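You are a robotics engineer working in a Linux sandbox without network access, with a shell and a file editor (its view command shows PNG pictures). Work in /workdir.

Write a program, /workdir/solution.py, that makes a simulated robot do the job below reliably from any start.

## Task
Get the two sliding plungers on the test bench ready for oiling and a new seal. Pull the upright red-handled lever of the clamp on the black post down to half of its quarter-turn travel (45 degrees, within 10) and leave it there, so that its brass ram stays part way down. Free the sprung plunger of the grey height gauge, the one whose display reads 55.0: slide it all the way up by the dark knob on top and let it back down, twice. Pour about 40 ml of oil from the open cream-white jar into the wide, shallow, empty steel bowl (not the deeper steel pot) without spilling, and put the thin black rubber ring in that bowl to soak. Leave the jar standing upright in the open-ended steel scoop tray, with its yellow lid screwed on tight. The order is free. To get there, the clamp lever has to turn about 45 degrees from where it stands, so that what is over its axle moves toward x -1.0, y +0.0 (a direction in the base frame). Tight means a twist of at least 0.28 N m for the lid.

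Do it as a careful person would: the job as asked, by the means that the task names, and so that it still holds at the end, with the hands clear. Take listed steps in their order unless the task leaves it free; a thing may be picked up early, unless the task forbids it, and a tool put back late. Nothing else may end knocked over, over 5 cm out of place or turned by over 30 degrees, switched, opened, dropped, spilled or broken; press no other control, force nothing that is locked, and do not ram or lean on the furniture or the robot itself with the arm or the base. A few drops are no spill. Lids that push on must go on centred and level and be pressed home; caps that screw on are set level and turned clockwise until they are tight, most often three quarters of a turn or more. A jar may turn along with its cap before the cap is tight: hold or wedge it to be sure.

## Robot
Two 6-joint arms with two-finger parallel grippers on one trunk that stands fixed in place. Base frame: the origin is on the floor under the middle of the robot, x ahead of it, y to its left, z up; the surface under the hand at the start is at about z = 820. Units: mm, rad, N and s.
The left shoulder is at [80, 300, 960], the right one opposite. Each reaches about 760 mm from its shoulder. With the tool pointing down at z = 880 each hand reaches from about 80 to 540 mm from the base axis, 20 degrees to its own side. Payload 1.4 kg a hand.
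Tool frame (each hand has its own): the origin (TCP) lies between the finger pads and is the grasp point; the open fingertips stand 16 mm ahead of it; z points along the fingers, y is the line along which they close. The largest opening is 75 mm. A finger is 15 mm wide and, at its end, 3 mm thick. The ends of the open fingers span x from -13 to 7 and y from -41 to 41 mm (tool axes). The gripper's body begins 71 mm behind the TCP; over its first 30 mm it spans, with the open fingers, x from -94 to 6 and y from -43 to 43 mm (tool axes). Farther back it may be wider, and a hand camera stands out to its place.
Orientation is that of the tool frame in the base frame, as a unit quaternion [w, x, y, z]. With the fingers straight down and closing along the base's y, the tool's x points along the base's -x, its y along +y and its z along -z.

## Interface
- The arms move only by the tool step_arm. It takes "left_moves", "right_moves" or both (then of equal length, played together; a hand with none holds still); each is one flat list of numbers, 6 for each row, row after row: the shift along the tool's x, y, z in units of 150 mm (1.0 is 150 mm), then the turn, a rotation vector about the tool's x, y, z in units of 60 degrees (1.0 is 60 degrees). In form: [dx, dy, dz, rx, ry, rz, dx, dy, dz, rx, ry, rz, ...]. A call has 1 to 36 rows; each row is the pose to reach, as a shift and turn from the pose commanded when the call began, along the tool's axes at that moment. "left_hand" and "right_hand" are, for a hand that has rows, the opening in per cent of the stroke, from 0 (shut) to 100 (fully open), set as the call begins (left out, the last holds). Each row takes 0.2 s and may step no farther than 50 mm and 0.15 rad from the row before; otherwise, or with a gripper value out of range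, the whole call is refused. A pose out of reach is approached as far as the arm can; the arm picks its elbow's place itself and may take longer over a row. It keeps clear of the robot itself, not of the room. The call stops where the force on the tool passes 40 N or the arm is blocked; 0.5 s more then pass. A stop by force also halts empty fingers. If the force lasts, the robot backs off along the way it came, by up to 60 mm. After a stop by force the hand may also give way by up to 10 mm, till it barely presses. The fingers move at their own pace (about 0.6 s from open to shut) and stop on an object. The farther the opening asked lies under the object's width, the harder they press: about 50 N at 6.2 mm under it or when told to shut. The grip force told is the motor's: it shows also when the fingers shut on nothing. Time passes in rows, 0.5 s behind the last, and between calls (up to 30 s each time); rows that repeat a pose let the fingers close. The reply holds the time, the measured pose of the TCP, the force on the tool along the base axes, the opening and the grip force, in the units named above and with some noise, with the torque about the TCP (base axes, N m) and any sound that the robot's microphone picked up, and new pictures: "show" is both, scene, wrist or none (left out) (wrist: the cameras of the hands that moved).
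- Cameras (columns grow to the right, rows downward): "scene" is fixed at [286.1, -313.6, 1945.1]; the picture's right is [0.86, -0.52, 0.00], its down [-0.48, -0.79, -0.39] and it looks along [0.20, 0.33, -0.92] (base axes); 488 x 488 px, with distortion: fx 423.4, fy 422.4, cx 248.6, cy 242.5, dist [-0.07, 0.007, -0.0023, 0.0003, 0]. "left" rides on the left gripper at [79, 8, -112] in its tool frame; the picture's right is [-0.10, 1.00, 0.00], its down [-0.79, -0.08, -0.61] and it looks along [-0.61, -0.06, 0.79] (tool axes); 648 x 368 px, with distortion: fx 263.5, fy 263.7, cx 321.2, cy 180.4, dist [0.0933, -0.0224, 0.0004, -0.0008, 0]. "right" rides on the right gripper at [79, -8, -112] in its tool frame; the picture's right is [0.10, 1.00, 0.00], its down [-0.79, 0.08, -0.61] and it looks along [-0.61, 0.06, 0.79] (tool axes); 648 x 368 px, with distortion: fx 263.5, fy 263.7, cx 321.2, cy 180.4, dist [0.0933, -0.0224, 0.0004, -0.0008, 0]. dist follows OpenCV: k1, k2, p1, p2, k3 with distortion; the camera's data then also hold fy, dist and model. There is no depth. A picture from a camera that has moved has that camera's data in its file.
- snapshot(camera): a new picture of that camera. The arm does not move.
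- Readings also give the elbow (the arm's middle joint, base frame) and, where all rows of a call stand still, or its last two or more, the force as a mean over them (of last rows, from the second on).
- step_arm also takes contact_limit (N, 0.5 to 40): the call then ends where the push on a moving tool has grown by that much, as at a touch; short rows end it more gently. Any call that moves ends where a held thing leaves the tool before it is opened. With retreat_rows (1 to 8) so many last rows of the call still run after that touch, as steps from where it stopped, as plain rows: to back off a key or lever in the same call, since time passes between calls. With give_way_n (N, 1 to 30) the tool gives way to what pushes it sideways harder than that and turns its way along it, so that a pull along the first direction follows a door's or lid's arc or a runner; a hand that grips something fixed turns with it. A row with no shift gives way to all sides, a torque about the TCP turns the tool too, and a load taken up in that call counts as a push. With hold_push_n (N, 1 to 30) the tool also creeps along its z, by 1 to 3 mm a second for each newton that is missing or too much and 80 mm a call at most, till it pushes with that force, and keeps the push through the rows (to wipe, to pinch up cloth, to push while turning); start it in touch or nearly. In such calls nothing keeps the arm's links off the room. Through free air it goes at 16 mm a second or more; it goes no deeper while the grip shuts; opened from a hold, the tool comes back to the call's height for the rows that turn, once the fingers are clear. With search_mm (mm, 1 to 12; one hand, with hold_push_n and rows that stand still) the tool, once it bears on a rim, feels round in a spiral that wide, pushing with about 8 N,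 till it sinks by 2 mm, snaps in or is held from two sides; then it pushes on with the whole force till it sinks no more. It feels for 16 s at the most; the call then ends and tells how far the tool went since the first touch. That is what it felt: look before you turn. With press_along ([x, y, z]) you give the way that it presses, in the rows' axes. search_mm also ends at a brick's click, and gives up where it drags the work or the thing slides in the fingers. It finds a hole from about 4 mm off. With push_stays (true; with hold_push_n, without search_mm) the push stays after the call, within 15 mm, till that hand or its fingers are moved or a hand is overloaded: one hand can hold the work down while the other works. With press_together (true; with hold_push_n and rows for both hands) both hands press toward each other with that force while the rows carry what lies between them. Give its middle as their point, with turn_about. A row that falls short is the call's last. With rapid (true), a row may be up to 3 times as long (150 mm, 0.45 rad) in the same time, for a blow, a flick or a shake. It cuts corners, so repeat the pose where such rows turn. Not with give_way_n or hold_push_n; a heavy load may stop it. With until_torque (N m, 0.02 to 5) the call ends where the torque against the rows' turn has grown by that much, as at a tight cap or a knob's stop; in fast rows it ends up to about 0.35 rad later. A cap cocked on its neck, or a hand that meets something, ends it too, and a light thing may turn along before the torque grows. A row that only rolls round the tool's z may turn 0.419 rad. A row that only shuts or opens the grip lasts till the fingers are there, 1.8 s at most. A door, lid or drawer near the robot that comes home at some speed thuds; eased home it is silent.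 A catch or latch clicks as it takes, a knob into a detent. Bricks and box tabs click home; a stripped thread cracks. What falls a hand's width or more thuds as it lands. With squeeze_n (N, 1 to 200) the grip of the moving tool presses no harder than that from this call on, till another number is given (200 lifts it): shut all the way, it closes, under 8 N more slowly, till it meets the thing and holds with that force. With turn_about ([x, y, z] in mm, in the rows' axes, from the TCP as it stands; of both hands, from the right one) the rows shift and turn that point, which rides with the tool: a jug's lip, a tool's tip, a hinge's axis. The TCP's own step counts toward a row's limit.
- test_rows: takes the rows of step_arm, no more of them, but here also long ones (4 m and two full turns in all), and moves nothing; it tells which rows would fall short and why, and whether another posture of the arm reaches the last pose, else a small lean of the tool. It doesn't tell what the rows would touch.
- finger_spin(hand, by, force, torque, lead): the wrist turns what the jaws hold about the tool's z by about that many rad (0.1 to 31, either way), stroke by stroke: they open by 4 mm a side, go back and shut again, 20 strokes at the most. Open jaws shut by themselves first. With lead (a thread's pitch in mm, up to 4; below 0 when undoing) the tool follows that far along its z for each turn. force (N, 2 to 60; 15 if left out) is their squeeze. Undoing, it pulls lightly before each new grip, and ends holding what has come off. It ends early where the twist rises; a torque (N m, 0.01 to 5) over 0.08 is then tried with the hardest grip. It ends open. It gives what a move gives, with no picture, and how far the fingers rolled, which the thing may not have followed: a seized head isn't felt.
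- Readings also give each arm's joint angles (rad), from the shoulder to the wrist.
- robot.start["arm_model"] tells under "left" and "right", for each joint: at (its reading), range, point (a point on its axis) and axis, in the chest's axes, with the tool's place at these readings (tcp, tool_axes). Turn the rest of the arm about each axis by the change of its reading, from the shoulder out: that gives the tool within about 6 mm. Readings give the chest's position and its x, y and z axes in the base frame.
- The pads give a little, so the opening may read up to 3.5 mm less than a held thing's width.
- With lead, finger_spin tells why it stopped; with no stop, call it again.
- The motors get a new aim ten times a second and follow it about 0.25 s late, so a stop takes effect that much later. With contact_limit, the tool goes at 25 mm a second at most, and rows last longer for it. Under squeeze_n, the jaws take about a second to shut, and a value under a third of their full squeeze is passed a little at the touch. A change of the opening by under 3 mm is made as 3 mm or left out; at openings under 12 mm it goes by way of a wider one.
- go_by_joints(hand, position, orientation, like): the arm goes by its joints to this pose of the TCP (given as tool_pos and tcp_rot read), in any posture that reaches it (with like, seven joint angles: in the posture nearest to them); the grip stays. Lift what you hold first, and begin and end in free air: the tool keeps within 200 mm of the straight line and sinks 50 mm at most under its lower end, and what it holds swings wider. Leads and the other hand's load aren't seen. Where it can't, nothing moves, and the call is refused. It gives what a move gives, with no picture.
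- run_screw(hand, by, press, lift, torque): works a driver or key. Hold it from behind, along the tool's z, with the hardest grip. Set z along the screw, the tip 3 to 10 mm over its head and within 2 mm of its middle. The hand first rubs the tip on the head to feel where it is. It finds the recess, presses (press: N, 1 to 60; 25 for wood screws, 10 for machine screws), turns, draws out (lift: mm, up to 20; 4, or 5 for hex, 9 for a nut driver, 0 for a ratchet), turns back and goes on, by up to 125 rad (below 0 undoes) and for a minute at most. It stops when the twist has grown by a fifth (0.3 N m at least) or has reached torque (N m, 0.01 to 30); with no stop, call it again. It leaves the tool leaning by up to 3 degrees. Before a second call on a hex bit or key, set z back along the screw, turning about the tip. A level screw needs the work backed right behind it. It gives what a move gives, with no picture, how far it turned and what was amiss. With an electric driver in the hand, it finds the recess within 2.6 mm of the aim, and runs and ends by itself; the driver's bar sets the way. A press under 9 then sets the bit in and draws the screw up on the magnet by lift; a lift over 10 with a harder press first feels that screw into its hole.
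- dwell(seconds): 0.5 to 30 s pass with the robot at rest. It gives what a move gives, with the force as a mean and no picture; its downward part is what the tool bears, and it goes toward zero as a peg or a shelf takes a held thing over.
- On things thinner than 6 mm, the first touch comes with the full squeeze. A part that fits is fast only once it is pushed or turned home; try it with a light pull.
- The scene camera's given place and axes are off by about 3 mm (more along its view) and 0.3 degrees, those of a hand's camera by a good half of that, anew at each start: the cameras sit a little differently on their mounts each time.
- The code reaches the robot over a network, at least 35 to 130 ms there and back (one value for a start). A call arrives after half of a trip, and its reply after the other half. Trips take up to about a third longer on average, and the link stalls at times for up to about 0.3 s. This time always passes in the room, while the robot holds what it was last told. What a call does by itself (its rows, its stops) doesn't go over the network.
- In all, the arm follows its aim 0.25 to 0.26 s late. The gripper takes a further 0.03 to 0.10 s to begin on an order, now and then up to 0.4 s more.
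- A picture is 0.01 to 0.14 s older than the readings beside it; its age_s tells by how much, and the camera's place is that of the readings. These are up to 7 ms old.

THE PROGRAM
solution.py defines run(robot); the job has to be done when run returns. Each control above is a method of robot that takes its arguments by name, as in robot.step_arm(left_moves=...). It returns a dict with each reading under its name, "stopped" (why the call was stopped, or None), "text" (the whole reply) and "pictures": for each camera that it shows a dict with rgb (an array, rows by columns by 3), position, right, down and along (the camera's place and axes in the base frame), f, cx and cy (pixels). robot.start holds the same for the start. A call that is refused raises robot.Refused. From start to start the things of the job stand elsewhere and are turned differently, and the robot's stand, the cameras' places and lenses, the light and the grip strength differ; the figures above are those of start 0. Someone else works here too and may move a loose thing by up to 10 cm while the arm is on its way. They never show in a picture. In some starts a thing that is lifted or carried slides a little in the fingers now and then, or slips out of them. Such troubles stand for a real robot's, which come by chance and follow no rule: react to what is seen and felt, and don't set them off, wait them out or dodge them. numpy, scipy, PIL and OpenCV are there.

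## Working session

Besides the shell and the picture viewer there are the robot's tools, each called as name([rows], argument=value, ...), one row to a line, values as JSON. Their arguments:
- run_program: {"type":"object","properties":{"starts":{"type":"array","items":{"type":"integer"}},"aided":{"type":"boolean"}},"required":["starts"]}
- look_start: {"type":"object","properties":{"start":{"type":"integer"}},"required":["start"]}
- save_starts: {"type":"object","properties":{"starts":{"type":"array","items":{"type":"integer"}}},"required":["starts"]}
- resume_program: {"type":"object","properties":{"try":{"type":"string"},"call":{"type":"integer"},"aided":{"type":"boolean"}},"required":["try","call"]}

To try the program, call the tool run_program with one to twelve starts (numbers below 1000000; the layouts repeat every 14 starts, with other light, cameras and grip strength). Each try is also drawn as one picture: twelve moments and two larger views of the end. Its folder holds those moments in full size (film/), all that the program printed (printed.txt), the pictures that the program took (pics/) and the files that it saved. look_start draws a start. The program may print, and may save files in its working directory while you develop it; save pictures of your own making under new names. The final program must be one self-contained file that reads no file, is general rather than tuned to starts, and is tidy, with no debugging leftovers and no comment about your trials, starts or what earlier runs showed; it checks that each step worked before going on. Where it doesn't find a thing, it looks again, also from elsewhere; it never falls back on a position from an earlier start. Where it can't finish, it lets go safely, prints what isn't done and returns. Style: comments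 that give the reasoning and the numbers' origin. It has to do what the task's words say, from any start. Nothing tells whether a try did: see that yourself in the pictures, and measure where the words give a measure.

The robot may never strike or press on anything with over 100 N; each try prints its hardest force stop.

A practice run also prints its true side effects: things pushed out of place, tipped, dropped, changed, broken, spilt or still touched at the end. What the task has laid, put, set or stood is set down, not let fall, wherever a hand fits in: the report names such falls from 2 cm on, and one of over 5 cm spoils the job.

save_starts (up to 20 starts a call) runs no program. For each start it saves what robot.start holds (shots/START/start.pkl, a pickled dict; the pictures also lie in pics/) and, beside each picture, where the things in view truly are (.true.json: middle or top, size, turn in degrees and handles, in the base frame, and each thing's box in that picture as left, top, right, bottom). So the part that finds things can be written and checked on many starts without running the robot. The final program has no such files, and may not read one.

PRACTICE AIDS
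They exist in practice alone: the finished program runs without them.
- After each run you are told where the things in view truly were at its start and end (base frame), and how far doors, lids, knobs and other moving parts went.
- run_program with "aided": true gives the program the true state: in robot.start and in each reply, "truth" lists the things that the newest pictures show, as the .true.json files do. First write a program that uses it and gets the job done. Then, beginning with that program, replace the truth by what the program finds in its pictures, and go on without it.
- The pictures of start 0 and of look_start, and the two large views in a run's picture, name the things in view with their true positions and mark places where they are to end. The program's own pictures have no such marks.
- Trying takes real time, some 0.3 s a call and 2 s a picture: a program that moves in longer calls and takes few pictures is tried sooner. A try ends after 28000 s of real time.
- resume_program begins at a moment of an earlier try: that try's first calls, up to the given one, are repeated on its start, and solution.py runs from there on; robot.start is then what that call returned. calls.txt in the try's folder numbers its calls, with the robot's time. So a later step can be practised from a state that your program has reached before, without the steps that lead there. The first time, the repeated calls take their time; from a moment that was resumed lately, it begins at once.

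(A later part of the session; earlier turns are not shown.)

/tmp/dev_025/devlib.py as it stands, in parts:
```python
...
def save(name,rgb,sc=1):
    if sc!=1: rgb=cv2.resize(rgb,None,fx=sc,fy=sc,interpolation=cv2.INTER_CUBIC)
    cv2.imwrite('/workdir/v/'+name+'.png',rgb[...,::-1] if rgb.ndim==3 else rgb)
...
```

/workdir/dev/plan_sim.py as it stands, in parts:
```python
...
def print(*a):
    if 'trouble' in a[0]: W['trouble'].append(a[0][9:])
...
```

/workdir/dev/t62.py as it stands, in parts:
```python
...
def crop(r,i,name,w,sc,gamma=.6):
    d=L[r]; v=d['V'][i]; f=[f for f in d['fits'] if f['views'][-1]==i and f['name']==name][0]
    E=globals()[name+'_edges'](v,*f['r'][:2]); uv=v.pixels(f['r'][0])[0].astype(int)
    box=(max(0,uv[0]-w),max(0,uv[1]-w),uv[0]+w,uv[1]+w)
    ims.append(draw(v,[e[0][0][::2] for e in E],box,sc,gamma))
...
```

```bash
cd /workdir; cat > /tmp/tile.py <<'EOF'
import glob, sys, json, os
import numpy as np
from PIL import Image, ImageDraw
runs = sorted(glob.glob(sys.argv[1]))
print(runs)
im = Image.open(sorted(glob.glob(runs[0]+'/film/*.png'))[-1]); print(im.size)
print(os.listdir(runs[0]))
EOF
python3 /tmp/tile.py 'runs/030_*'; cat runs/030_start82/pics/172_scene.json; ls runs/030_start82/pics | grep scene
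```

```text
['runs/030_start82', 'runs/030_start83', 'runs/030_start84', 'runs/030_start85', 'runs/030_start86', 'runs/030_start87', 'runs/030_start88', 'runs/030_start89', 'runs/030_start90', 'runs/030_start91', 'runs/030_start92', 'runs/030_start93']
(640, 400)
['film', 'calls.txt', 'solution.py', 'printed.txt', 'pics', 'film.png']
{"position": [269.3, 27.7, 2006.6], "right": [-0.2398, -0.9708, 0.0], "down": [-0.9506, 0.2348, -0.203], "along": [0.197, -0.0487, -0.9792], "f": 402.4, "cx": 248.6, "cy": 242.5, "fy": 401.5, "dist": [-0.07, 0.007, -0.0023, 0.0003, 0], "model": "radial", "age_s": 0.059}000_scene.json
000_scene.png
056_scene.json
056_scene.png
083_scene.json
083_scene.png
172_scene.json
172_scene.png
```

```bash
cd /workdir; cat > /tmp/tile.py <<'EOF'
import glob, sys, json, os
import numpy as np
from PIL import Image, ImageDraw
runs = sorted(glob.glob(sys.argv[1]))
W=420
out = Image.new('RGB',(W*4,W*((len(runs)+3)//4)))
for i,r in enumerate(runs):
    im = Image.open(sorted(glob.glob(r+'/film/*.png'))[-1]).convert('RGB')
    w,h = im.size
    # the scene view is a square in the middle
    s = min(w,h)
    c = im.crop(((w-s)//2+ s*0.15,s*0.2,(w+s)//2-s*0.1,s*0.95-0*s)).resize((W,W),Image.LANCZOS)
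    ImageDraw.Draw(c).text((5,5),r[-7:],fill=(255,255,0))
    out.paste(c,((i%4)*W,(i//4)*W))
out.save(sys.argv[2])
EOF
python3 /tmp/tile.py 'runs/030_*' v/030_ends.png
```

```text
(no output)
```

View /workdir/v/030_ends.png

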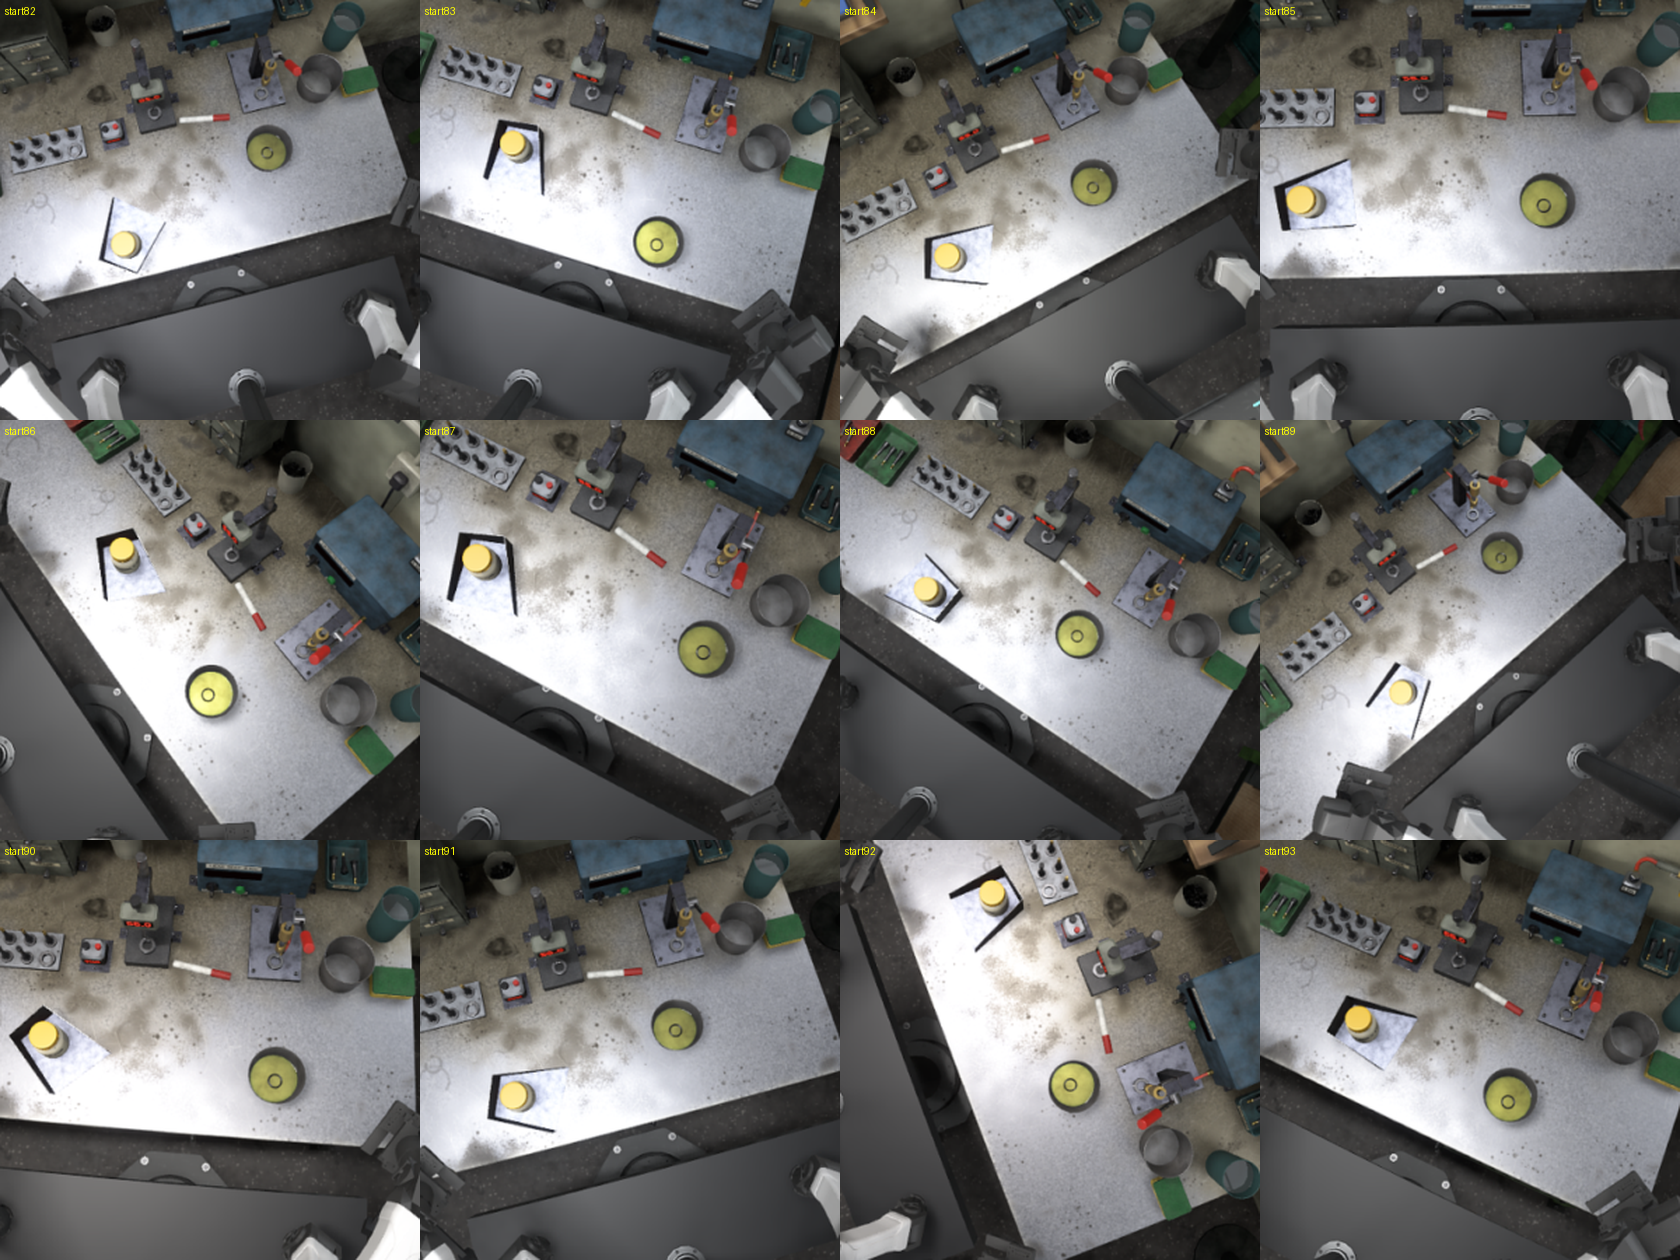

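run_program(starts=[95])

```text
start 95: the simulator could not run this start; take another
```

run_program(starts=[94,96,97,98,99,100,101,102,103,104,105,106])

```text
start 94: the program ran to its end; ended at 448 s after 289 calls; force stops 0; side effects: none; picture: runs/032_start94/film.png
truly, at the start (base frame, mm): clamp lever middle [638.0, -258.0, 1068.0], turned to 0.0 degrees (shut 0.0, open 90.0); gauge lifting knob middle [620.0, 60.0, 1030.0], slid to -0.0 (shut 0.0, open 40.0); rubber o-ring middle [350.0, -151.0, 822.0], turned 2.0 degrees; weigh bowl top [453.0, -181.0, 824.0], turned 95.0 degrees; assembly oil jar middle [448.0, 10.0, 864.0], turned 35.0 degrees; weighing bowl middle [453.0, -181.0, 848.0], turned 95.0 degrees; steel scoop tray top [416.0, 228.0, 822.0], turned -144.0 degrees; steel scoop tray middle [438.0, 238.0, 855.0], turned -144.0 degrees; water pot middle [600.0, -380.0, 865.0], turned 180.0 degrees; dust cap middle [578.0, 432.0, 889.0], turned -180.0 degrees; sample valve middle [622.0, 288.0, 862.0], turned -180.0 degrees; capped sample valve middle [578.0, 432.0, 862.0], turned -180.0 degrees; tally button middle [600.0, 192.0, 880.0], slid to -0.0 (shut 0.0, open 4.0); sample valve middle [622.0, 336.0, 862.0], turned -180.0 degrees; tally zero button middle [600.0, 165.0, 880.0], slid to -0.0 (shut 0.0, open 4.0); sample valve middle [622.0, 384.0, 862.0], turned -180.0 degrees
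truly, at the end (base frame, mm): clamp lever middle [591.0, -258.0, 1048.0], turned to 46.5 degrees (shut 0.0, open 90.0); gauge lifting knob middle [620.0, 60.0, 1030.0], slid to -0.0 (shut 0.0, open 40.0); weigh bowl top [453.0, -181.0, 824.0], turned 95.0 degrees; assembly oil jar middle [417.0, 230.0, 866.0], turned -128.0 degrees; weighing bowl middle [453.0, -181.0, 848.0], turned 95.0 degrees; lid middle [417.0, 230.0, 906.0], turned 169.0 degrees; steel scoop tray middle [438.0, 238.0, 855.0], turned -144.0 degrees; dust cap middle [578.0, 432.0, 889.0], turned -180.0 degrees; dust cap middle [578.0, 384.0, 889.0], turned -180.0 degrees; dust cap middle [578.0, 336.0, 889.0], turned -180.0 degrees; capped sample valve middle [578.0, 432.0, 862.0], turned -180.0 degrees; capped sample valve middle [578.0, 384.0, 862.0], turned -180.0 degrees; capped sample valve middle [578.0, 336.0, 862.0], turned -180.0 degrees; sponge middle [580.0, -495.0, 836.0]; water pot middle [600.0, -380.0, 865.0], turned 180.0 degrees; pass tray middle [575.0, 550.0, 840.0], turned -180.0 degrees
truly, parts that move: clamp lever turns from 0 (shut) to 90 (open) degrees: 0 at the start, 0 to 46.5 on the way, 46.5 at the end; gauge lifting knob slides from 0 (shut) to 40 (open) mm: -0 at the start, -0 to 40 on the way, -0 at the end; tally button slides from 0 (shut) to 4 (open) mm: -0 at the start, -0 to -0 on the way, -0 at the end; tally zero button slides from 0 (shut) to 4 (open) mm: -0 at the start, -0 to -0 on the way, -0 at the end; clamp ram slides from 0 (shut) to 33 (open) mm: 0 at the start, 0 to 17.1 on the way, 17.1 at the end; sprung seal head slides from 0 (shut) to 5 (open) mm: -0 at the start, -0 to -0 on the way, -0 at the end; test button slides from 0 (shut) to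 4 (open) mm: -0 at the start, -0 to -0 on the way, -0 at the end; tester power switch turns from 0 (shut) to 60 (open) degrees: 0 at the start, 0 to 0 on the way, 0 at the end
poured 37 ml of 115
the lever stands at 48 degrees
all done

start 96: the program ran to its end; ended at 529 s after 347 calls; force stops 1, the hardest at 40 N; side effects: none; picture: runs/032_start96/film.png
truly, at the start (base frame, mm): clamp lever middle [688.0, -258.0, 1068.0], turned to 0.0 degrees (shut 0.0, open 90.0); gauge lifting knob middle [670.0, 60.0, 1030.0], slid to -0.0 (shut 0.0, open 40.0); rubber o-ring middle [385.0, -212.0, 822.0], turned -37.0 degrees; weigh bowl top [503.0, -203.0, 824.0], turned 20.0 degrees; assembly oil jar middle [453.0, -46.0, 864.0], turned 92.0 degrees; weighing bowl middle [503.0, -203.0, 848.0], turned 20.0 degrees; steel scoop tray top [353.0, 206.0, 822.0], turned 151.0 degrees; steel scoop tray middle [372.0, 190.0, 855.0], turned 151.0 degrees; dust cap middle [628.0, 336.0, 889.0], turned -180.0 degrees; capped sample valve middle [628.0, 336.0, 862.0], turned -180.0 degrees; dust cap middle [628.0, 384.0, 889.0], turned -180.0 degrees; capped sample valve middle [628.0, 384.0, 862.0], turned -180.0 degrees; water pot middle [650.0, -380.0, 865.0], turned 180.0 degrees; dust cap middle [628.0, 432.0, 889.0], turned -180.0 degrees; capped sample valve middle [628.0, 432.0, 862.0], turned -180.0 degrees; lid middle [390.0, 30.0, 827.0], turned -180.0 degrees
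truly, at the end (base frame, mm): clamp lever middle [642.0, -258.0, 1049.0], turned to 45.5 degrees (shut 0.0, open 90.0); gauge lifting knob middle [670.0, 60.0, 1030.0], slid to -0.0 (shut 0.0, open 40.0); weigh bowl top [503.0, -203.0, 824.0], turned 20.0 degrees; assembly oil jar middle [353.0, 204.0, 866.0], turned -52.0 degrees; weighing bowl middle [503.0, -203.0, 848.0], turned 20.0 degrees; lid middle [353.0, 204.0, 906.0], turned 171.0 degrees; steel scoop tray middle [372.0, 190.0, 855.0], turned 151.0 degrees; dust cap middle [628.0, 432.0, 889.0], turned -180.0 degrees; dust cap middle [628.0, 384.0, 889.0], turned -180.0 degrees; dust cap middle [628.0, 336.0, 889.0], turned -180.0 degrees; capped sample valve middle [628.0, 432.0, 862.0], turned -180.0 degrees; capped sample valve middle [628.0, 384.0, 862.0], turned -180.0 degrees; capped sample valve middle [628.0, 336.0, 862.0], turned -180.0 degrees; sponge middle [630.0, -495.0, 836.0]; water pot middle [650.0, -380.0, 865.0], turned 180.0 degrees; pass tray middle [625.0, 550.0, 840.0], turned -180.0 degrees
truly, parts that move: clamp lever turns from 0 (shut) to 90 (open) degrees: 0 at the start, 0 to 45.5 on the way, 45.5 at the end; gauge lifting knob slides from 0 (shut) to 40 (open) mm: -0 at the start, -0 to 40 on the way, -0 at the end; tally button slides from 0 (shut) to 4 (open) mm: -0 at the start, -0 to -0 on the way, -0 at the end; tally zero button slides from 0 (shut) to 4 (open) mm: -0 at the start, -0 to -0 on the way, -0 at the end; clamp ram slides from 0 (shut) to 33 (open) mm: 0 at the start, 0 to 16.7 on the way, 16.7 at the end; sprung seal head slides from 0 (shut) to 5 (open) mm: -0 at the start, -0 to -0 on the way, -0 at the end; test button slides from 0 (shut) to 4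 (open) mm: -0 at the start, -0 to -0 on the way, -0 at the end; tester power switch turns from 0 (shut) to 60 (open) degrees: 0 at the start, 0 to 0 on the way, 0 at the end
trouble: stopped in row 1 (right hand): the force on the tool passed its limit at 40 N (the readings are from after the stop)
poured 41 ml of 118
the lever stands at 47 degrees
all done

start 97: the program ran to its end; ended at 420 s after 283 calls; force stops 0; side effects: none; picture: runs/032_start97/film.png
truly, at the start (base frame, mm): clamp lever middle [688.0, -258.0, 1068.0], turned to 0.0 degrees (shut 0.0, open 90.0); gauge lifting knob middle [670.0, 60.0, 1030.0], slid to -0.0 (shut 0.0, open 40.0); rubber o-ring middle [487.0, -155.0, 822.0], turned -163.0 degrees; weigh bowl top [365.0, -199.0, 824.0], turned 49.0 degrees; assembly oil jar middle [503.0, -18.0, 864.0], turned 69.0 degrees; weighing bowl middle [365.0, -199.0, 848.0], turned 49.0 degrees; steel scoop tray top [484.0, 190.0, 822.0], turned 12.0 degrees; steel scoop tray middle [459.0, 190.0, 855.0], turned 12.0 degrees; dust cap middle [628.0, 336.0, 889.0], turned -180.0 degrees; capped sample valve middle [628.0, 336.0, 862.0], turned -180.0 degrees; dust cap middle [628.0, 384.0, 889.0], turned -180.0 degrees; capped sample valve middle [628.0, 384.0, 862.0], turned -180.0 degrees; dust cap middle [628.0, 432.0, 889.0], turned -180.0 degrees; water pot middle [650.0, -380.0, 865.0], turned 180.0 degrees; capped sample valve middle [628.0, 432.0, 862.0], turned -180.0 degrees; tally button middle [650.0, 192.0, 880.0], slid to -0.0 (shut 0.0, open 4.0)
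truly, at the end (base frame, mm): clamp lever middle [642.0, -258.0, 1049.0], turned to 45.1 degrees (shut 0.0, open 90.0); gauge lifting knob middle [670.0, 60.0, 1030.0], slid to -0.0 (shut 0.0, open 40.0); weigh bowl top [365.0, -199.0, 824.0], turned 49.0 degrees; assembly oil jar middle [488.0, 196.0, 866.0], turned -59.0 degrees; weighing bowl middle [365.0, -199.0, 848.0], turned 49.0 degrees; lid middle [488.0, 196.0, 906.0], turned 174.0 degrees; steel scoop tray middle [459.0, 190.0, 855.0], turned 12.0 degrees; dust cap middle [628.0, 432.0, 889.0], turned -180.0 degrees; dust cap middle [628.0, 384.0, 889.0], turned -180.0 degrees; dust cap middle [628.0, 336.0, 889.0], turned -180.0 degrees; capped sample valve middle [628.0, 432.0, 862.0], turned -180.0 degrees; capped sample valve middle [628.0, 384.0, 862.0], turned -180.0 degrees; capped sample valve middle [628.0, 336.0, 862.0], turned -180.0 degrees; sponge middle [630.0, -495.0, 836.0]; water pot middle [650.0, -380.0, 865.0], turned 180.0 degrees; pass tray middle [625.0, 550.0, 840.0], turned -180.0 degrees
truly, parts that move: clamp lever turns from 0 (shut) to 90 (open) degrees: 0 at the start, 0 to 45.1 on the way, 45.1 at the end; gauge lifting knob slides from 0 (shut) to 40 (open) mm: -0 at the start, -0 to 40 on the way, -0 at the end; tally button slides from 0 (shut) to 4 (open) mm: -0 at the start, -0 to -0 on the way, -0 at the end; clamp ram slides from 0 (shut) to 33 (open) mm: 0 at the start, 0 to 16.6 on the way, 16.6 at the end; tally zero button slides from 0 (shut) to 4 (open) mm: -0 at the start, -0 to -0 on the way, -0 at the end; sprung seal head slides from 0 (shut) to 5 (open) mm: -0 at the start, -0 to -0 on the way, -0 at the end; test button slides from 0 (shut) to 4 (open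) mm: -0 at the start, -0 to -0 on the way, -0 at the end; tester power switch turns from 0 (shut) to 60 (open) degrees: 0 at the start, 0 to 0 on the way, 0 at the end
poured 39 ml of 125
the lever stands at 46 degrees
all done

start 98: the program ran to its end; ended at 421 s after 280 calls; force stops 0; side effects: none; picture: runs/032_start98/film.png
truly, at the start (base frame, mm): clamp lever middle [638.0, -258.0, 1068.0], turned to 0.0 degrees (shut 0.0, open 90.0); gauge lifting knob middle [620.0, 60.0, 1030.0], slid to -0.0 (shut 0.0, open 40.0); rubber o-ring middle [303.0, -173.0, 822.0], turned -88.0 degrees; weigh bowl top [396.0, -167.0, 824.0], turned -7.0 degrees; assembly oil jar middle [459.0, 8.0, 864.0], turned -26.0 degrees; weighing bowl middle [396.0, -167.0, 848.0], turned -7.0 degrees; steel scoop tray top [399.0, 233.0, 822.0], turned 70.0 degrees; steel scoop tray middle [386.0, 212.0, 855.0], turned 70.0 degrees; dust cap middle [578.0, 336.0, 889.0], turned -180.0 degrees; capped sample valve middle [578.0, 336.0, 862.0], turned -180.0 degrees; dust cap middle [578.0, 432.0, 889.0], turned -180.0 degrees; water pot middle [600.0, -380.0, 865.0], turned 180.0 degrees; sample valve middle [622.0, 288.0, 862.0], turned -180.0 degrees; sample valve middle [622.0, 336.0, 862.0], turned -180.0 degrees; tally button middle [600.0, 192.0, 880.0], slid to -0.0 (shut 0.0, open 4.0); tally zero button middle [600.0, 165.0, 880.0], slid to -0.0 (shut 0.0, open 4.0)
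truly, at the end (base frame, mm): clamp lever middle [591.0, -258.0, 1048.0], turned to 46.0 degrees (shut 0.0, open 90.0); gauge lifting knob middle [620.0, 60.0, 1030.0], slid to -0.0 (shut 0.0, open 40.0); weigh bowl top [396.0, -167.0, 824.0], turned -7.0 degrees; assembly oil jar middle [395.0, 234.0, 866.0], turned 170.0 degrees; weighing bowl middle [396.0, -167.0, 848.0], turned -7.0 degrees; lid middle [395.0, 234.0, 906.0], turned 168.0 degrees; steel scoop tray middle [386.0, 212.0, 855.0], turned 70.0 degrees; dust cap middle [578.0, 432.0, 889.0], turned -180.0 degrees; dust cap middle [578.0, 384.0, 889.0], turned -180.0 degrees; dust cap middle [578.0, 336.0, 889.0], turned -180.0 degrees; capped sample valve middle [578.0, 432.0, 862.0], turned -180.0 degrees; capped sample valve middle [578.0, 384.0, 862.0], turned -180.0 degrees; capped sample valve middle [578.0, 336.0, 862.0], turned -180.0 degrees; sponge middle [580.0, -495.0, 836.0]; water pot middle [600.0, -380.0, 865.0], turned 180.0 degrees; pass tray middle [575.0, 550.0, 840.0], turned -180.0 degrees
truly, parts that move: clamp lever turns from 0 (shut) to 90 (open) degrees: 0 at the start, 0 to 46 on the way, 46 at the end; gauge lifting knob slides from 0 (shut) to 40 (open) mm: -0 at the start, -0 to 40 on the way, -0 at the end; tally button slides from 0 (shut) to 4 (open) mm: -0 at the start, -0 to -0 on the way, -0 at the end; tally zero button slides from 0 (shut) to 4 (open) mm: -0 at the start, -0 to -0 on the way, -0 at the end; clamp ram slides from 0 (shut) to 33 (open) mm: 0 at the start, 0 to 16.8 on the way, 16.8 at the end; sprung seal head slides from 0 (shut) to 5 (open) mm: -0 at the start, -0 to -0 on the way, -0 at the end; tester power switch turns from 0 (shut) to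 60 (open) degrees: 0 at the start, 0 to 0 on the way, 0 at the end; test button slides from 0 (shut) to 4 (open) mm: -0 at the start, -0 to -0 on the way, -0 at the end
poured 40 ml of 98
the lever stands at 47 degrees
all done

start 99: the program ran to its end; ended at 434 s after 285 calls; force stops 0; side effects: none; picture: runs/032_start99/film.png
truly, at the start (base frame, mm): clamp lever middle [688.0, -208.0, 1068.0], turned to 0.0 degrees (shut 0.0, open 90.0); gauge lifting knob middle [670.0, 110.0, 1030.0], slid to -0.0 (shut 0.0, open 40.0); rubber o-ring middle [321.0, -14.0, 822.0], turned -121.0 degrees; weigh bowl top [421.0, -158.0, 824.0], turned -96.0 degrees; assembly oil jar middle [431.0, -16.0, 864.0], turned -23.0 degrees; weighing bowl middle [421.0, -158.0, 848.0], turned -96.0 degrees; steel scoop tray top [431.0, 359.0, 822.0], turned 106.0 degrees; steel scoop tray middle [433.0, 334.0, 855.0], turned 106.0 degrees; lid middle [390.0, 80.0, 827.0], turned -180.0 degrees; dust cap middle [628.0, 386.0, 889.0], turned -180.0 degrees; capped sample valve middle [628.0, 386.0, 862.0], turned -180.0 degrees; water pot middle [650.0, -330.0, 865.0], turned 180.0 degrees; tally button middle [650.0, 242.0, 880.0], slid to -0.0 (shut 0.0, open 4.0); tally zero button middle [650.0, 215.0, 880.0], slid to -0.0 (shut 0.0, open 4.0); dust cap middle [628.0, 434.0, 889.0], turned -180.0 degrees; capped sample valve middle [628.0, 434.0, 862.0], turned -180.0 degrees
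truly, at the end (base frame, mm): clamp lever middle [645.0, -208.0, 1052.0], turned to 40.9 degrees (shut 0.0, open 90.0); gauge lifting knob middle [670.0, 110.0, 1030.0], slid to -0.0 (shut 0.0, open 40.0); weigh bowl top [421.0, -158.0, 824.0], turned -96.0 degrees; assembly oil jar middle [433.0, 358.0, 866.0], turned -145.0 degrees; weighing bowl middle [421.0, -158.0, 848.0], turned -96.0 degrees; lid middle [433.0, 358.0, 906.0], turned 178.0 degrees; steel scoop tray middle [433.0, 334.0, 855.0], turned 106.0 degrees; dust cap middle [628.0, 434.0, 889.0], turned -180.0 degrees; dust cap middle [628.0, 386.0, 889.0], turned -180.0 degrees; dust cap middle [628.0, 482.0, 889.0], turned -180.0 degrees; capped sample valve middle [628.0, 434.0, 862.0], turned -180.0 degrees; capped sample valve middle [628.0, 386.0, 862.0], turned -180.0 degrees; capped sample valve middle [628.0, 482.0, 862.0], turned -180.0 degrees; sponge middle [630.0, -445.0, 836.0]; water pot middle [650.0, -330.0, 865.0], turned 180.0 degrees; sample valve middle [672.0, 434.0, 862.0], turned -180.0 degrees
truly, parts that move: clamp lever turns from 0 (shut) to 90 (open) degrees: 0 at the start, 0 to 40.9 on the way, 40.9 at the end; gauge lifting knob slides from 0 (shut) to 40 (open) mm: -0 at the start, -0 to 40 on the way, -0 at the end; tally button slides from 0 (shut) to 4 (open) mm: -0 at the start, -0 to -0 on the way, -0 at the end; tally zero button slides from 0 (shut) to 4 (open) mm: -0 at the start, -0 to -0 on the way, -0 at the end; clamp ram slides from 0 (shut) to 33 (open) mm: 0 at the start, 0 to 15 on the way, 15 at the end; sprung seal head slides from 0 (shut) to 5 (open) mm: -0 at the start, -0 to -0 on the way, -0 at the end; tester power switch turns from 0 (shut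) to 60 (open) degrees: 0 at the start, 0 to 0 on the way, 0 at the end; test button slides from 0 (shut) to 4 (open) mm: -0 at the start, -0 to -0 on the way, -0 at the end
poured 40 ml of 88
the lever stands at 44 degrees
all done

start 100: the program ran to its end; ended at 477 s after 326 calls; force stops 0; side effects: none; picture: runs/032_start100/film.png
truly, at the start (base frame, mm): clamp lever middle [688.0, -258.0, 1068.0], turned to 0.0 degrees (shut 0.0, open 90.0); gauge lifting knob middle [670.0, 60.0, 1030.0], slid to -0.0 (shut 0.0, open 40.0); rubber o-ring middle [288.0, -158.0, 822.0], turned 100.0 degrees; weigh bowl top [425.0, -175.0, 824.0], turned 166.0 degrees; assembly oil jar middle [503.0, -40.0, 864.0], turned 101.0 degrees; weighing bowl middle [425.0, -175.0, 848.0], turned 166.0 degrees; steel scoop tray top [454.0, 217.0, 822.0], turned 73.0 degrees; steel scoop tray middle [442.0, 195.0, 855.0], turned 73.0 degrees; water pot middle [650.0, -380.0, 865.0], turned 180.0 degrees; lid middle [390.0, 30.0, 827.0], turned -180.0 degrees; clamp ram middle [660.0, -230.0, 982.0], slid to 0.0 (shut 0.0, open 33.0); marker cap middle [623.0, -110.0, 830.0], turned -10.0 degrees; sponge middle [630.0, -495.0, 836.0]; capped sample valve middle [628.0, 336.0, 862.0], turned -180.0 degrees; dust cap middle [628.0, 384.0, 889.0], turned -180.0 degrees; capped sample valve middle [628.0, 384.0, 862.0], turned -180.0 degrees
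truly, at the end (base frame, mm): clamp lever middle [641.0, -258.0, 1048.0], turned to 46.0 degrees (shut 0.0, open 90.0); gauge lifting knob middle [670.0, 60.0, 1030.0], slid to -0.0 (shut 0.0, open 40.0); weigh bowl top [425.0, -175.0, 824.0], turned 165.0 degrees; assembly oil jar middle [453.0, 216.0, 866.0], turned -32.0 degrees; weighing bowl middle [425.0, -175.0, 848.0], turned 165.0 degrees; lid middle [453.0, 216.0, 906.0], turned 177.0 degrees; steel scoop tray middle [442.0, 195.0, 855.0], turned 74.0 degrees; dust cap middle [628.0, 432.0, 889.0], turned -180.0 degrees; dust cap middle [628.0, 384.0, 889.0], turned -180.0 degrees; capped sample valve middle [628.0, 432.0, 862.0], turned -180.0 degrees; capped sample valve middle [628.0, 384.0, 862.0], turned -180.0 degrees; capped sample valve middle [628.0, 336.0, 862.0], turned -180.0 degrees; sponge middle [630.0, -495.0, 836.0]; water pot middle [650.0, -380.0, 865.0], turned 180.0 degrees; pass tray middle [625.0, 550.0, 840.0], turned -180.0 degrees; passed valve middle [632.0, 529.0, 831.0], turned -91.0 degrees
truly, parts that move: clamp lever turns from 0 (shut) to 90 (open) degrees: 0 at the start, 0 to 46 on the way, 46 at the end; gauge lifting knob slides from 0 (shut) to 40 (open) mm: -0 at the start, -0 to 40 on the way, -0 at the end; clamp ram slides from 0 (shut) to 33 (open) mm: 0 at the start, 0 to 16.9 on the way, 16.9 at the end; tally button slides from 0 (shut) to 4 (open) mm: -0 at the start, -0 to -0 on the way, -0 at the end; tally zero button slides from 0 (shut) to 4 (open) mm: -0 at the start, -0 to -0 on the way, -0 at the end; sprung seal head slides from 0 (shut) to 5 (open) mm: -0 at the start, -0 to -0 on the way, -0 at the end; tester power switch turns from 0 (shut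) to 60 (open) degrees: 0 at the start, 0 to 0 on the way, 0 at the end; test button slides from 0 (shut) to 4 (open) mm: -0 at the start, -0 to -0 on the way, -0 at the end
poured 40 ml of 108
the lever stands at 47 degrees
all done

start 101: the program ran to its end; ended at 443 s after 288 calls; force stops 0; side effects: none; picture: runs/032_start101/film.png
truly, at the start (base frame, mm): clamp lever middle [688.0, -208.0, 1068.0], turned to 0.0 degrees (shut 0.0, open 90.0); gauge lifting knob middle [670.0, 110.0, 1030.0], slid to -0.0 (shut 0.0, open 40.0); rubber o-ring middle [436.0, -69.0, 822.0], turned -89.0 degrees; weigh bowl top [493.0, -239.0, 824.0], turned -8.0 degrees; assembly oil jar middle [513.0, 56.0, 864.0], turned 69.0 degrees; weighing bowl middle [493.0, -239.0, 848.0], turned -8.0 degrees; steel scoop tray top [438.0, 261.0, 822.0], turned 26.0 degrees; steel scoop tray middle [414.0, 255.0, 855.0], turned 26.0 degrees; lid middle [390.0, 80.0, 827.0], turned -180.0 degrees; dust cap middle [628.0, 386.0, 889.0], turned -180.0 degrees; capped sample valve middle [628.0, 386.0, 862.0], turned -180.0 degrees; water pot middle [650.0, -330.0, 865.0], turned 180.0 degrees; tally button middle [650.0, 242.0, 880.0], slid to -0.0 (shut 0.0, open 4.0); dust cap middle [628.0, 434.0, 889.0], turned -180.0 degrees; tally zero button middle [650.0, 215.0, 880.0], slid to -0.0 (shut 0.0, open 4.0); capped sample valve middle [628.0, 434.0, 862.0], turned -180.0 degrees
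truly, at the end (base frame, mm): clamp lever middle [642.0, -208.0, 1049.0], turned to 45.1 degrees (shut 0.0, open 90.0); gauge lifting knob middle [670.0, 110.0, 1030.0], slid to -0.0 (shut 0.0, open 40.0); weigh bowl top [493.0, -239.0, 824.0], turned -8.0 degrees; assembly oil jar middle [436.0, 266.0, 866.0], turned -95.0 degrees; weighing bowl middle [493.0, -239.0, 848.0], turned -8.0 degrees; lid middle [436.0, 266.0, 906.0], turned 163.0 degrees; steel scoop tray middle [414.0, 255.0, 855.0], turned 26.0 degrees; dust cap middle [628.0, 434.0, 889.0], turned -180.0 degrees; dust cap middle [628.0, 386.0, 889.0], turned -180.0 degrees; dust cap middle [628.0, 482.0, 889.0], turned -180.0 degrees; capped sample valve middle [628.0, 434.0, 862.0], turned -180.0 degrees; capped sample valve middle [628.0, 386.0, 862.0], turned -180.0 degrees; capped sample valve middle [628.0, 482.0, 862.0], turned -180.0 degrees; sponge middle [630.0, -445.0, 836.0]; water pot middle [650.0, -330.0, 865.0], turned 180.0 degrees
truly, parts that move: clamp lever turns from 0 (shut) to 90 (open) degrees: 0 at the start, 0 to 45.1 on the way, 45.1 at the end; gauge lifting knob slides from 0 (shut) to 40 (open) mm: -0 at the start, -0 to 40 on the way, -0 at the end; tally button slides from 0 (shut) to 4 (open) mm: -0 at the start, -0 to -0 on the way, -0 at the end; tally zero button slides from 0 (shut) to 4 (open) mm: -0 at the start, -0 to -0 on the way, -0 at the end; clamp ram slides from 0 (shut) to 33 (open) mm: 0 at the start, 0 to 16.5 on the way, 16.5 at the end; sprung seal head slides from 0 (shut) to 5 (open) mm: -0 at the start, -0 to -0 on the way, -0 at the end; test button slides from 0 (shut) to 4 (open) mm: -0 at the start, -0 to -0 on the way, -0 at the end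; tester power switch turns from 0 (shut) to 60 (open) degrees: 0 at the start, 0 to 0 on the way, 0 at the end
poured 39 ml of 116
the lever stands at 46 degrees
all done

start 102: the program ran to its end; ended at 423 s after 282 calls; force stops 0; side effects: none; picture: runs/032_start102/film.png
truly, at the start (base frame, mm): clamp lever middle [688.0, -208.0, 1068.0], turned to 0.0 degrees (shut 0.0, open 90.0); gauge lifting knob middle [670.0, 110.0, 1030.0], slid to -0.0 (shut 0.0, open 40.0); rubber o-ring middle [381.0, -86.0, 822.0], turned -162.0 degrees; weigh bowl top [502.0, -93.0, 824.0], turned 143.0 degrees; assembly oil jar middle [502.0, 113.0, 864.0], turned 91.0 degrees; weighing bowl middle [502.0, -93.0, 848.0], turned 143.0 degrees; steel scoop tray top [381.0, 271.0, 822.0], turned -90.0 degrees; steel scoop tray middle [386.0, 295.0, 855.0], turned -90.0 degrees; lid middle [390.0, 80.0, 827.0], turned -180.0 degrees; capped sample valve middle [628.0, 386.0, 862.0], turned -180.0 degrees; water pot middle [650.0, -330.0, 865.0], turned 180.0 degrees; tally button middle [650.0, 242.0, 880.0], slid to -0.0 (shut 0.0, open 4.0); capped sample valve middle [628.0, 434.0, 862.0], turned -180.0 degrees; sponge middle [630.0, -445.0, 836.0]; sample valve middle [672.0, 338.0, 862.0], turned -180.0 degrees; sample valve middle [672.0, 386.0, 862.0], turned -180.0 degrees
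truly, at the end (base frame, mm): clamp lever middle [642.0, -208.0, 1049.0], turned to 45.3 degrees (shut 0.0, open 90.0); gauge lifting knob middle [670.0, 110.0, 1030.0], slid to -0.0 (shut 0.0, open 40.0); weigh bowl top [502.0, -93.0, 824.0], turned 143.0 degrees; assembly oil jar middle [386.0, 274.0, 866.0], turned -81.0 degrees; weighing bowl middle [502.0, -93.0, 848.0], turned 143.0 degrees; lid middle [386.0, 274.0, 906.0], turned 179.0 degrees; steel scoop tray middle [386.0, 295.0, 855.0], turned -90.0 degrees; dust cap middle [628.0, 482.0, 889.0], turned -180.0 degrees; capped sample valve middle [628.0, 434.0, 862.0], turned -180.0 degrees; capped sample valve middle [628.0, 386.0, 862.0], turned -180.0 degrees; capped sample valve middle [628.0, 482.0, 862.0], turned -180.0 degrees; sponge middle [630.0, -445.0, 836.0]; water pot middle [650.0, -330.0, 865.0], turned 180.0 degrees
truly, parts that move: clamp lever turns from 0 (shut) to 90 (open) degrees: 0 at the start, 0 to 45.3 on the way, 45.3 at the end; gauge lifting knob slides from 0 (shut) to 40 (open) mm: -0 at the start, -0 to 40 on the way, -0 at the end; tally button slides from 0 (shut) to 4 (open) mm: -0 at the start, -0 to -0 on the way, -0 at the end; clamp ram slides from 0 (shut) to 33 (open) mm: 0 at the start, 0 to 16.6 on the way, 16.6 at the end; tally zero button slides from 0 (shut) to 4 (open) mm: -0 at the start, -0 to -0 on the way, -0 at the end; sprung seal head slides from 0 (shut) to 5 (open) mm: -0 at the start, -0 to -0 on the way, -0 at the end; test button slides from 0 (shut) to 4 (open) mm: -0 at the start, -0 to -0 on the way, -0 at the end; tester power switch turns from 0 (shut) to 60 (open) degrees: 0 at the start, 0 to 0 on the way, 0 at the end
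poured 37 ml of 100
the lever stands at 46 degrees
all done

start 103: the program ran to its end; ended at 489 s after 331 calls; force stops 0; side effects: none; picture: runs/032_start103/film.png
truly, at the start (base frame, mm): clamp lever middle [688.0, -258.0, 1068.0], turned to 0.0 degrees (shut 0.0, open 90.0); gauge lifting knob middle [670.0, 60.0, 1030.0], slid to -0.0 (shut 0.0, open 40.0); rubber o-ring middle [331.0, -148.0, 822.0], turned -34.0 degrees; weigh bowl top [512.0, -209.0, 824.0], turned 14.0 degrees; assembly oil jar middle [485.0, -18.0, 864.0], turned -29.0 degrees; weighing bowl middle [512.0, -209.0, 848.0], turned 14.0 degrees; steel scoop tray top [389.0, 240.0, 822.0], turned -64.0 degrees; steel scoop tray middle [383.0, 264.0, 855.0], turned -64.0 degrees; capped sample valve middle [628.0, 336.0, 862.0], turned -180.0 degrees; capped sample valve middle [628.0, 384.0, 862.0], turned -180.0 degrees; dust cap middle [628.0, 432.0, 889.0], turned -180.0 degrees; capped sample valve middle [628.0, 432.0, 862.0], turned -180.0 degrees; water pot middle [650.0, -380.0, 865.0], turned 180.0 degrees; tally button middle [650.0, 192.0, 880.0], slid to -0.0 (shut 0.0, open 4.0); sample valve middle [672.0, 288.0, 862.0], turned -180.0 degrees; sample valve middle [672.0, 336.0, 862.0], turned -180.0 degrees
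truly, at the end (base frame, mm): clamp lever middle [644.0, -258.0, 1050.0], turned to 43.1 degrees (shut 0.0, open 90.0); gauge lifting knob middle [670.0, 60.0, 1030.0], slid to -0.0 (shut 0.0, open 40.0); weigh bowl top [512.0, -209.0, 824.0], turned 14.0 degrees; assembly oil jar middle [389.0, 245.0, 866.0], turned -178.0 degrees; weighing bowl middle [512.0, -209.0, 848.0], turned 14.0 degrees; lid middle [389.0, 245.0, 906.0], turned 164.0 degrees; steel scoop tray middle [383.0, 264.0, 855.0], turned -64.0 degrees; capped sample valve middle [628.0, 432.0, 862.0], turned -180.0 degrees; capped sample valve middle [628.0, 384.0, 862.0], turned -180.0 degrees; sponge middle [630.0, -495.0, 836.0]; capped sample valve middle [628.0, 336.0, 862.0], turned -180.0 degrees; water pot middle [650.0, -380.0, 865.0], turned 180.0 degrees; pass tray middle [625.0, 550.0, 840.0], turned -180.0 degrees
truly, parts that move: clamp lever turns from 0 (shut) to 90 (open) degrees: 0 at the start, 0 to 43.1 on the way, 43.1 at the end; gauge lifting knob slides from 0 (shut) to 40 (open) mm: -0 at the start, -0 to 40 on the way, -0 at the end; tally button slides from 0 (shut) to 4 (open) mm: -0 at the start, -0 to -0 on the way, -0 at the end; clamp ram slides from 0 (shut) to 33 (open) mm: 0 at the start, 0 to 15.8 on the way, 15.8 at the end; tally zero button slides from 0 (shut) to 4 (open) mm: -0 at the start, -0 to -0 on the way, -0 at the end; sprung seal head slides from 0 (shut) to 5 (open) mm: -0 at the start, -0 to -0 on the way, -0 at the end; test button slides from 0 (shut) to 4 (open) mm: -0 at the start, -0 to -0 on the way, -0 at the end; tester power switch turns from 0 (shut) to 60 (open) degrees: 0 at the start, 0 to 0 on the way, 0 at the end
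poured 39 ml of 94
the lever stands at 45 degrees
all done

start 104: the program ran to its end; ended at 699 s after 494 calls; force stops 0; side effects: oil jar/cap on the floor; picture: runs/032_start104/film.png
truly, at the start (base frame, mm): clamp lever middle [688.0, -258.0, 1068.0], turned to 0.0 degrees (shut 0.0, open 90.0); gauge lifting knob middle [670.0, 60.0, 1030.0], slid to -0.0 (shut 0.0, open 40.0); rubber o-ring middle [380.0, -113.0, 822.0], turned -170.0 degrees; weigh bowl top [397.0, -247.0, 824.0], turned -153.0 degrees; assembly oil jar middle [463.0, -60.0, 864.0], turned 4.0 degrees; weighing bowl middle [397.0, -247.0, 848.0], turned -153.0 degrees; steel scoop tray top [436.0, 248.0, 822.0], turned 53.0 degrees; steel scoop tray middle [417.0, 232.0, 855.0], turned 53.0 degrees; dust cap middle [628.0, 336.0, 889.0], turned -180.0 degrees; capped sample valve middle [628.0, 336.0, 862.0], turned -180.0 degrees; dust cap middle [628.0, 384.0, 889.0], turned -180.0 degrees; capped sample valve middle [628.0, 384.0, 862.0], turned -180.0 degrees; dust cap middle [628.0, 432.0, 889.0], turned -180.0 degrees; water pot middle [650.0, -380.0, 865.0], turned 180.0 degrees; capped sample valve middle [628.0, 432.0, 862.0], turned -180.0 degrees; tally button middle [650.0, 192.0, 880.0], slid to -0.0 (shut 0.0, open 4.0)
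truly, at the end (base frame, mm): clamp lever middle [642.0, -258.0, 1049.0], turned to 45.5 degrees (shut 0.0, open 90.0); gauge lifting knob middle [670.0, 60.0, 1030.0], slid to -0.0 (shut 0.0, open 40.0); rubber o-ring middle [391.0, -250.0, 826.0], turned -144.0 degrees; weigh bowl top [397.0, -247.0, 824.0], turned -153.0 degrees; assembly oil jar middle [324.0, -28.0, 864.0], turned -72.0 degrees; weighing bowl middle [397.0, -247.0, 848.0], turned -153.0 degrees; steel scoop tray top [436.0, 248.0, 822.0], turned 53.0 degrees; steel scoop tray middle [417.0, 232.0, 855.0], turned 53.0 degrees; dust cap middle [628.0, 432.0, 889.0], turned -180.0 degrees; dust cap middle [628.0, 384.0, 889.0], turned -180.0 degrees; dust cap middle [628.0, 336.0, 889.0], turned -180.0 degrees; capped sample valve middle [628.0, 432.0, 862.0], turned -180.0 degrees; capped sample valve middle [628.0, 384.0, 862.0], turned -180.0 degrees; capped sample valve middle [628.0, 336.0, 862.0], turned -180.0 degrees; sponge middle [630.0, -495.0, 836.0]; water pot middle [650.0, -380.0, 865.0], turned 180.0 degrees
truly, parts that move: clamp lever turns from 0 (shut) to 90 (open) degrees: 0 at the start, 0 to 45.5 on the way, 45.5 at the end; gauge lifting knob slides from 0 (shut) to 40 (open) mm: -0 at the start, -0 to 40 on the way, -0 at the end; tally button slides from 0 (shut) to 4 (open) mm: -0 at the start, -0 to -0 on the way, -0 at the end; tally zero button slides from 0 (shut) to 4 (open) mm: -0 at the start, -0 to -0 on the way, -0 at the end; clamp ram slides from 0 (shut) to 33 (open) mm: 0 at the start, 0 to 16.7 on the way, 16.7 at the end; sprung seal head slides from 0 (shut) to 5 (open) mm: -0 at the start, -0 to -0 on the way, -0 at the end; tester power switch turns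 from 0 (shut) to 60 (open) degrees: 0 at the start, 0 to 0 on the way, 0 at the end; test button slides from 0 (shut) to 4 (open) mm: -0 at the start, -0 to -0 on the way, -0 at the end
poured 40 ml of 125
trouble: the closed jar has slid in the fingers
trouble: the closed jar was not found
trouble: the closed jar was not found
trouble: the closed jar is not where it was
trouble: the fingers shut to 50.8 mm, not on the closed jar
trouble: the closed jar is not where it was
trouble: the closed jar is not where it was
trouble: the closed jar was not found
the lever stands at 47 degrees
not done: close the jar and stand it in the tray

start 105: the program ran to its end; ended at 442 s after 283 calls; force stops 0; side effects: none; picture: runs/032_start105/film.png
truly, at the start (base frame, mm): clamp lever middle [688.0, -208.0, 1068.0], turned to 0.0 degrees (shut 0.0, open 90.0); gauge lifting knob middle [670.0, 110.0, 1030.0], slid to -0.0 (shut 0.0, open 40.0); rubber o-ring middle [304.0, -89.0, 822.0], turned 153.0 degrees; weigh bowl top [462.0, -121.0, 824.0], turned -54.0 degrees; assembly oil jar middle [519.0, 50.0, 864.0], turned -132.0 degrees; weighing bowl middle [462.0, -121.0, 848.0], turned -54.0 degrees; steel scoop tray top [395.0, 268.0, 822.0], turned 76.0 degrees; steel scoop tray middle [384.0, 246.0, 855.0], turned 76.0 degrees; lid middle [390.0, 80.0, 827.0], turned -180.0 degrees; water pot middle [650.0, -330.0, 865.0], turned 180.0 degrees; tally button middle [650.0, 242.0, 880.0], slid to -0.0 (shut 0.0, open 4.0); tally zero button middle [650.0, 215.0, 880.0], slid to -0.0 (shut 0.0, open 4.0); dust cap middle [628.0, 434.0, 889.0], turned -180.0 degrees; capped sample valve middle [628.0, 434.0, 862.0], turned -180.0 degrees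; sponge middle [630.0, -445.0, 836.0]; sample valve middle [672.0, 338.0, 862.0], turned -180.0 degrees
truly, at the end (base frame, mm): clamp lever middle [642.0, -208.0, 1049.0], turned to 45.1 degrees (shut 0.0, open 90.0); gauge lifting knob middle [670.0, 110.0, 1030.0], slid to -0.0 (shut 0.0, open 40.0); weigh bowl top [462.0, -121.0, 824.0], turned -54.0 degrees; assembly oil jar middle [392.0, 266.0, 866.0], turned 63.0 degrees; weighing bowl middle [462.0, -121.0, 848.0], turned -54.0 degrees; lid middle [392.0, 266.0, 906.0], turned 164.0 degrees; steel scoop tray middle [384.0, 246.0, 855.0], turned 76.0 degrees; dust cap middle [628.0, 434.0, 889.0], turned -180.0 degrees; dust cap middle [628.0, 386.0, 889.0], turned -180.0 degrees; dust cap middle [628.0, 482.0, 889.0], turned -180.0 degrees; capped sample valve middle [628.0, 434.0, 862.0], turned -180.0 degrees; capped sample valve middle [628.0, 386.0, 862.0], turned -180.0 degrees; capped sample valve middle [628.0, 482.0, 862.0], turned -180.0 degrees; sponge middle [630.0, -445.0, 836.0]; water pot middle [650.0, -330.0, 865.0], turned 180.0 degrees
truly, parts that move: clamp lever turns from 0 (shut) to 90 (open) degrees: 0 at the start, 0 to 45.1 on the way, 45.1 at the end; gauge lifting knob slides from 0 (shut) to 40 (open) mm: -0 at the start, -0 to 40 on the way, -0 at the end; tally button slides from 0 (shut) to 4 (open) mm: -0 at the start, -0 to -0 on the way, -0 at the end; tally zero button slides from 0 (shut) to 4 (open) mm: -0 at the start, -0 to -0 on the way, -0 at the end; clamp ram slides from 0 (shut) to 33 (open) mm: 0 at the start, 0 to 16.5 on the way, 16.5 at the end; sprung seal head slides from 0 (shut) to 5 (open) mm: -0 at the start, -0 to -0 on the way, -0 at the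 end; test button slides from 0 (shut) to 4 (open) mm: -0 at the start, -0 to -0 on the way, -0 at the end; tester power switch turns from 0 (shut) to 60 (open) degrees: 0 at the start, 0 to 0 on the way, 0 at the end
poured 37 ml of 110
the lever stands at 46 degrees
all done

start 106: the program ran to its end; ended at 441 s after 294 calls; force stops 0; side effects: none; picture: runs/032_start106/film.png
truly, at the start (base frame, mm): clamp lever middle [688.0, -258.0, 1068.0], turned to 0.0 degrees (shut 0.0, open 90.0); gauge lifting knob middle [670.0, 60.0, 1030.0], slid to -0.0 (shut 0.0, open 40.0); rubber o-ring middle [399.0, -202.0, 822.0], turned -176.0 degrees; weigh bowl top [511.0, -170.0, 824.0], turned -107.0 degrees; assembly oil jar middle [482.0, -13.0, 864.0], turned 71.0 degrees; weighing bowl middle [511.0, -170.0, 848.0], turned -107.0 degrees; steel scoop tray top [495.0, 309.0, 822.0], turned 15.0 degrees; steel scoop tray middle [471.0, 308.0, 855.0], turned 15.0 degrees; dust cap middle [628.0, 336.0, 889.0], turned -180.0 degrees; capped sample valve middle [628.0, 336.0, 862.0], turned -180.0 degrees; dust cap middle [628.0, 384.0, 889.0], turned -180.0 degrees; capped sample valve middle [628.0, 384.0, 862.0], turned -180.0 degrees; dust cap middle [628.0, 432.0, 889.0], turned -180.0 degrees; capped sample valve middle [628.0, 432.0, 862.0], turned -180.0 degrees; water pot middle [650.0, -380.0, 865.0], turned 180.0 degrees; tally button middle [650.0, 192.0, 880.0], slid to -0.0 (shut 0.0, open 4.0)
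truly, at the end (base frame, mm): clamp lever middle [641.0, -258.0, 1048.0], turned to 46.6 degrees (shut 0.0, open 90.0); gauge lifting knob middle [670.0, 60.0, 1030.0], slid to -0.0 (shut 0.0, open 40.0); weigh bowl top [511.0, -170.0, 824.0], turned -107.0 degrees; assembly oil jar middle [497.0, 312.0, 866.0], turned -81.0 degrees; weighing bowl middle [511.0, -170.0, 848.0], turned -107.0 degrees; lid middle [497.0, 312.0, 906.0], turned 161.0 degrees; steel scoop tray middle [471.0, 308.0, 855.0], turned 15.0 degrees; dust cap middle [628.0, 432.0, 889.0], turned -180.0 degrees; dust cap middle [628.0, 384.0, 889.0], turned -180.0 degrees; dust cap middle [628.0, 336.0, 889.0], turned -180.0 degrees; capped sample valve middle [628.0, 432.0, 862.0], turned -180.0 degrees; capped sample valve middle [628.0, 384.0, 862.0], turned -180.0 degrees; capped sample valve middle [628.0, 336.0, 862.0], turned -180.0 degrees; sponge middle [630.0, -495.0, 836.0]; water pot middle [650.0, -380.0, 865.0], turned 180.0 degrees; pass tray middle [625.0, 550.0, 840.0], turned -180.0 degrees
truly, parts that move: clamp lever turns from 0 (shut) to 90 (open) degrees: 0 at the start, 0 to 46.6 on the way, 46.6 at the end; gauge lifting knob slides from 0 (shut) to 40 (open) mm: -0 at the start, -0 to 40 on the way, -0 at the end; tally button slides from 0 (shut) to 4 (open) mm: -0 at the start, -0 to -0 on the way, -0 at the end; clamp ram slides from 0 (shut) to 33 (open) mm: 0 at the start, 0 to 17.1 on the way, 17.1 at the end; tally zero button slides from 0 (shut) to 4 (open) mm: -0 at the start, -0 to -0 on the way, -0 at the end; sprung seal head slides from 0 (shut) to 5 (open) mm: -0 at the start, -0 to -0 on the way, -0 at the end; test button slides from 0 (shut) to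 4 (open) mm: -0 at the start, -0 to -0 on the way, -0 at the end; tester power switch turns from 0 (shut) to 60 (open) degrees: 0 at the start, 0 to 0 on the way, 0 at the end
poured 37 ml of 107
the lever stands at 48 degrees
all done
```

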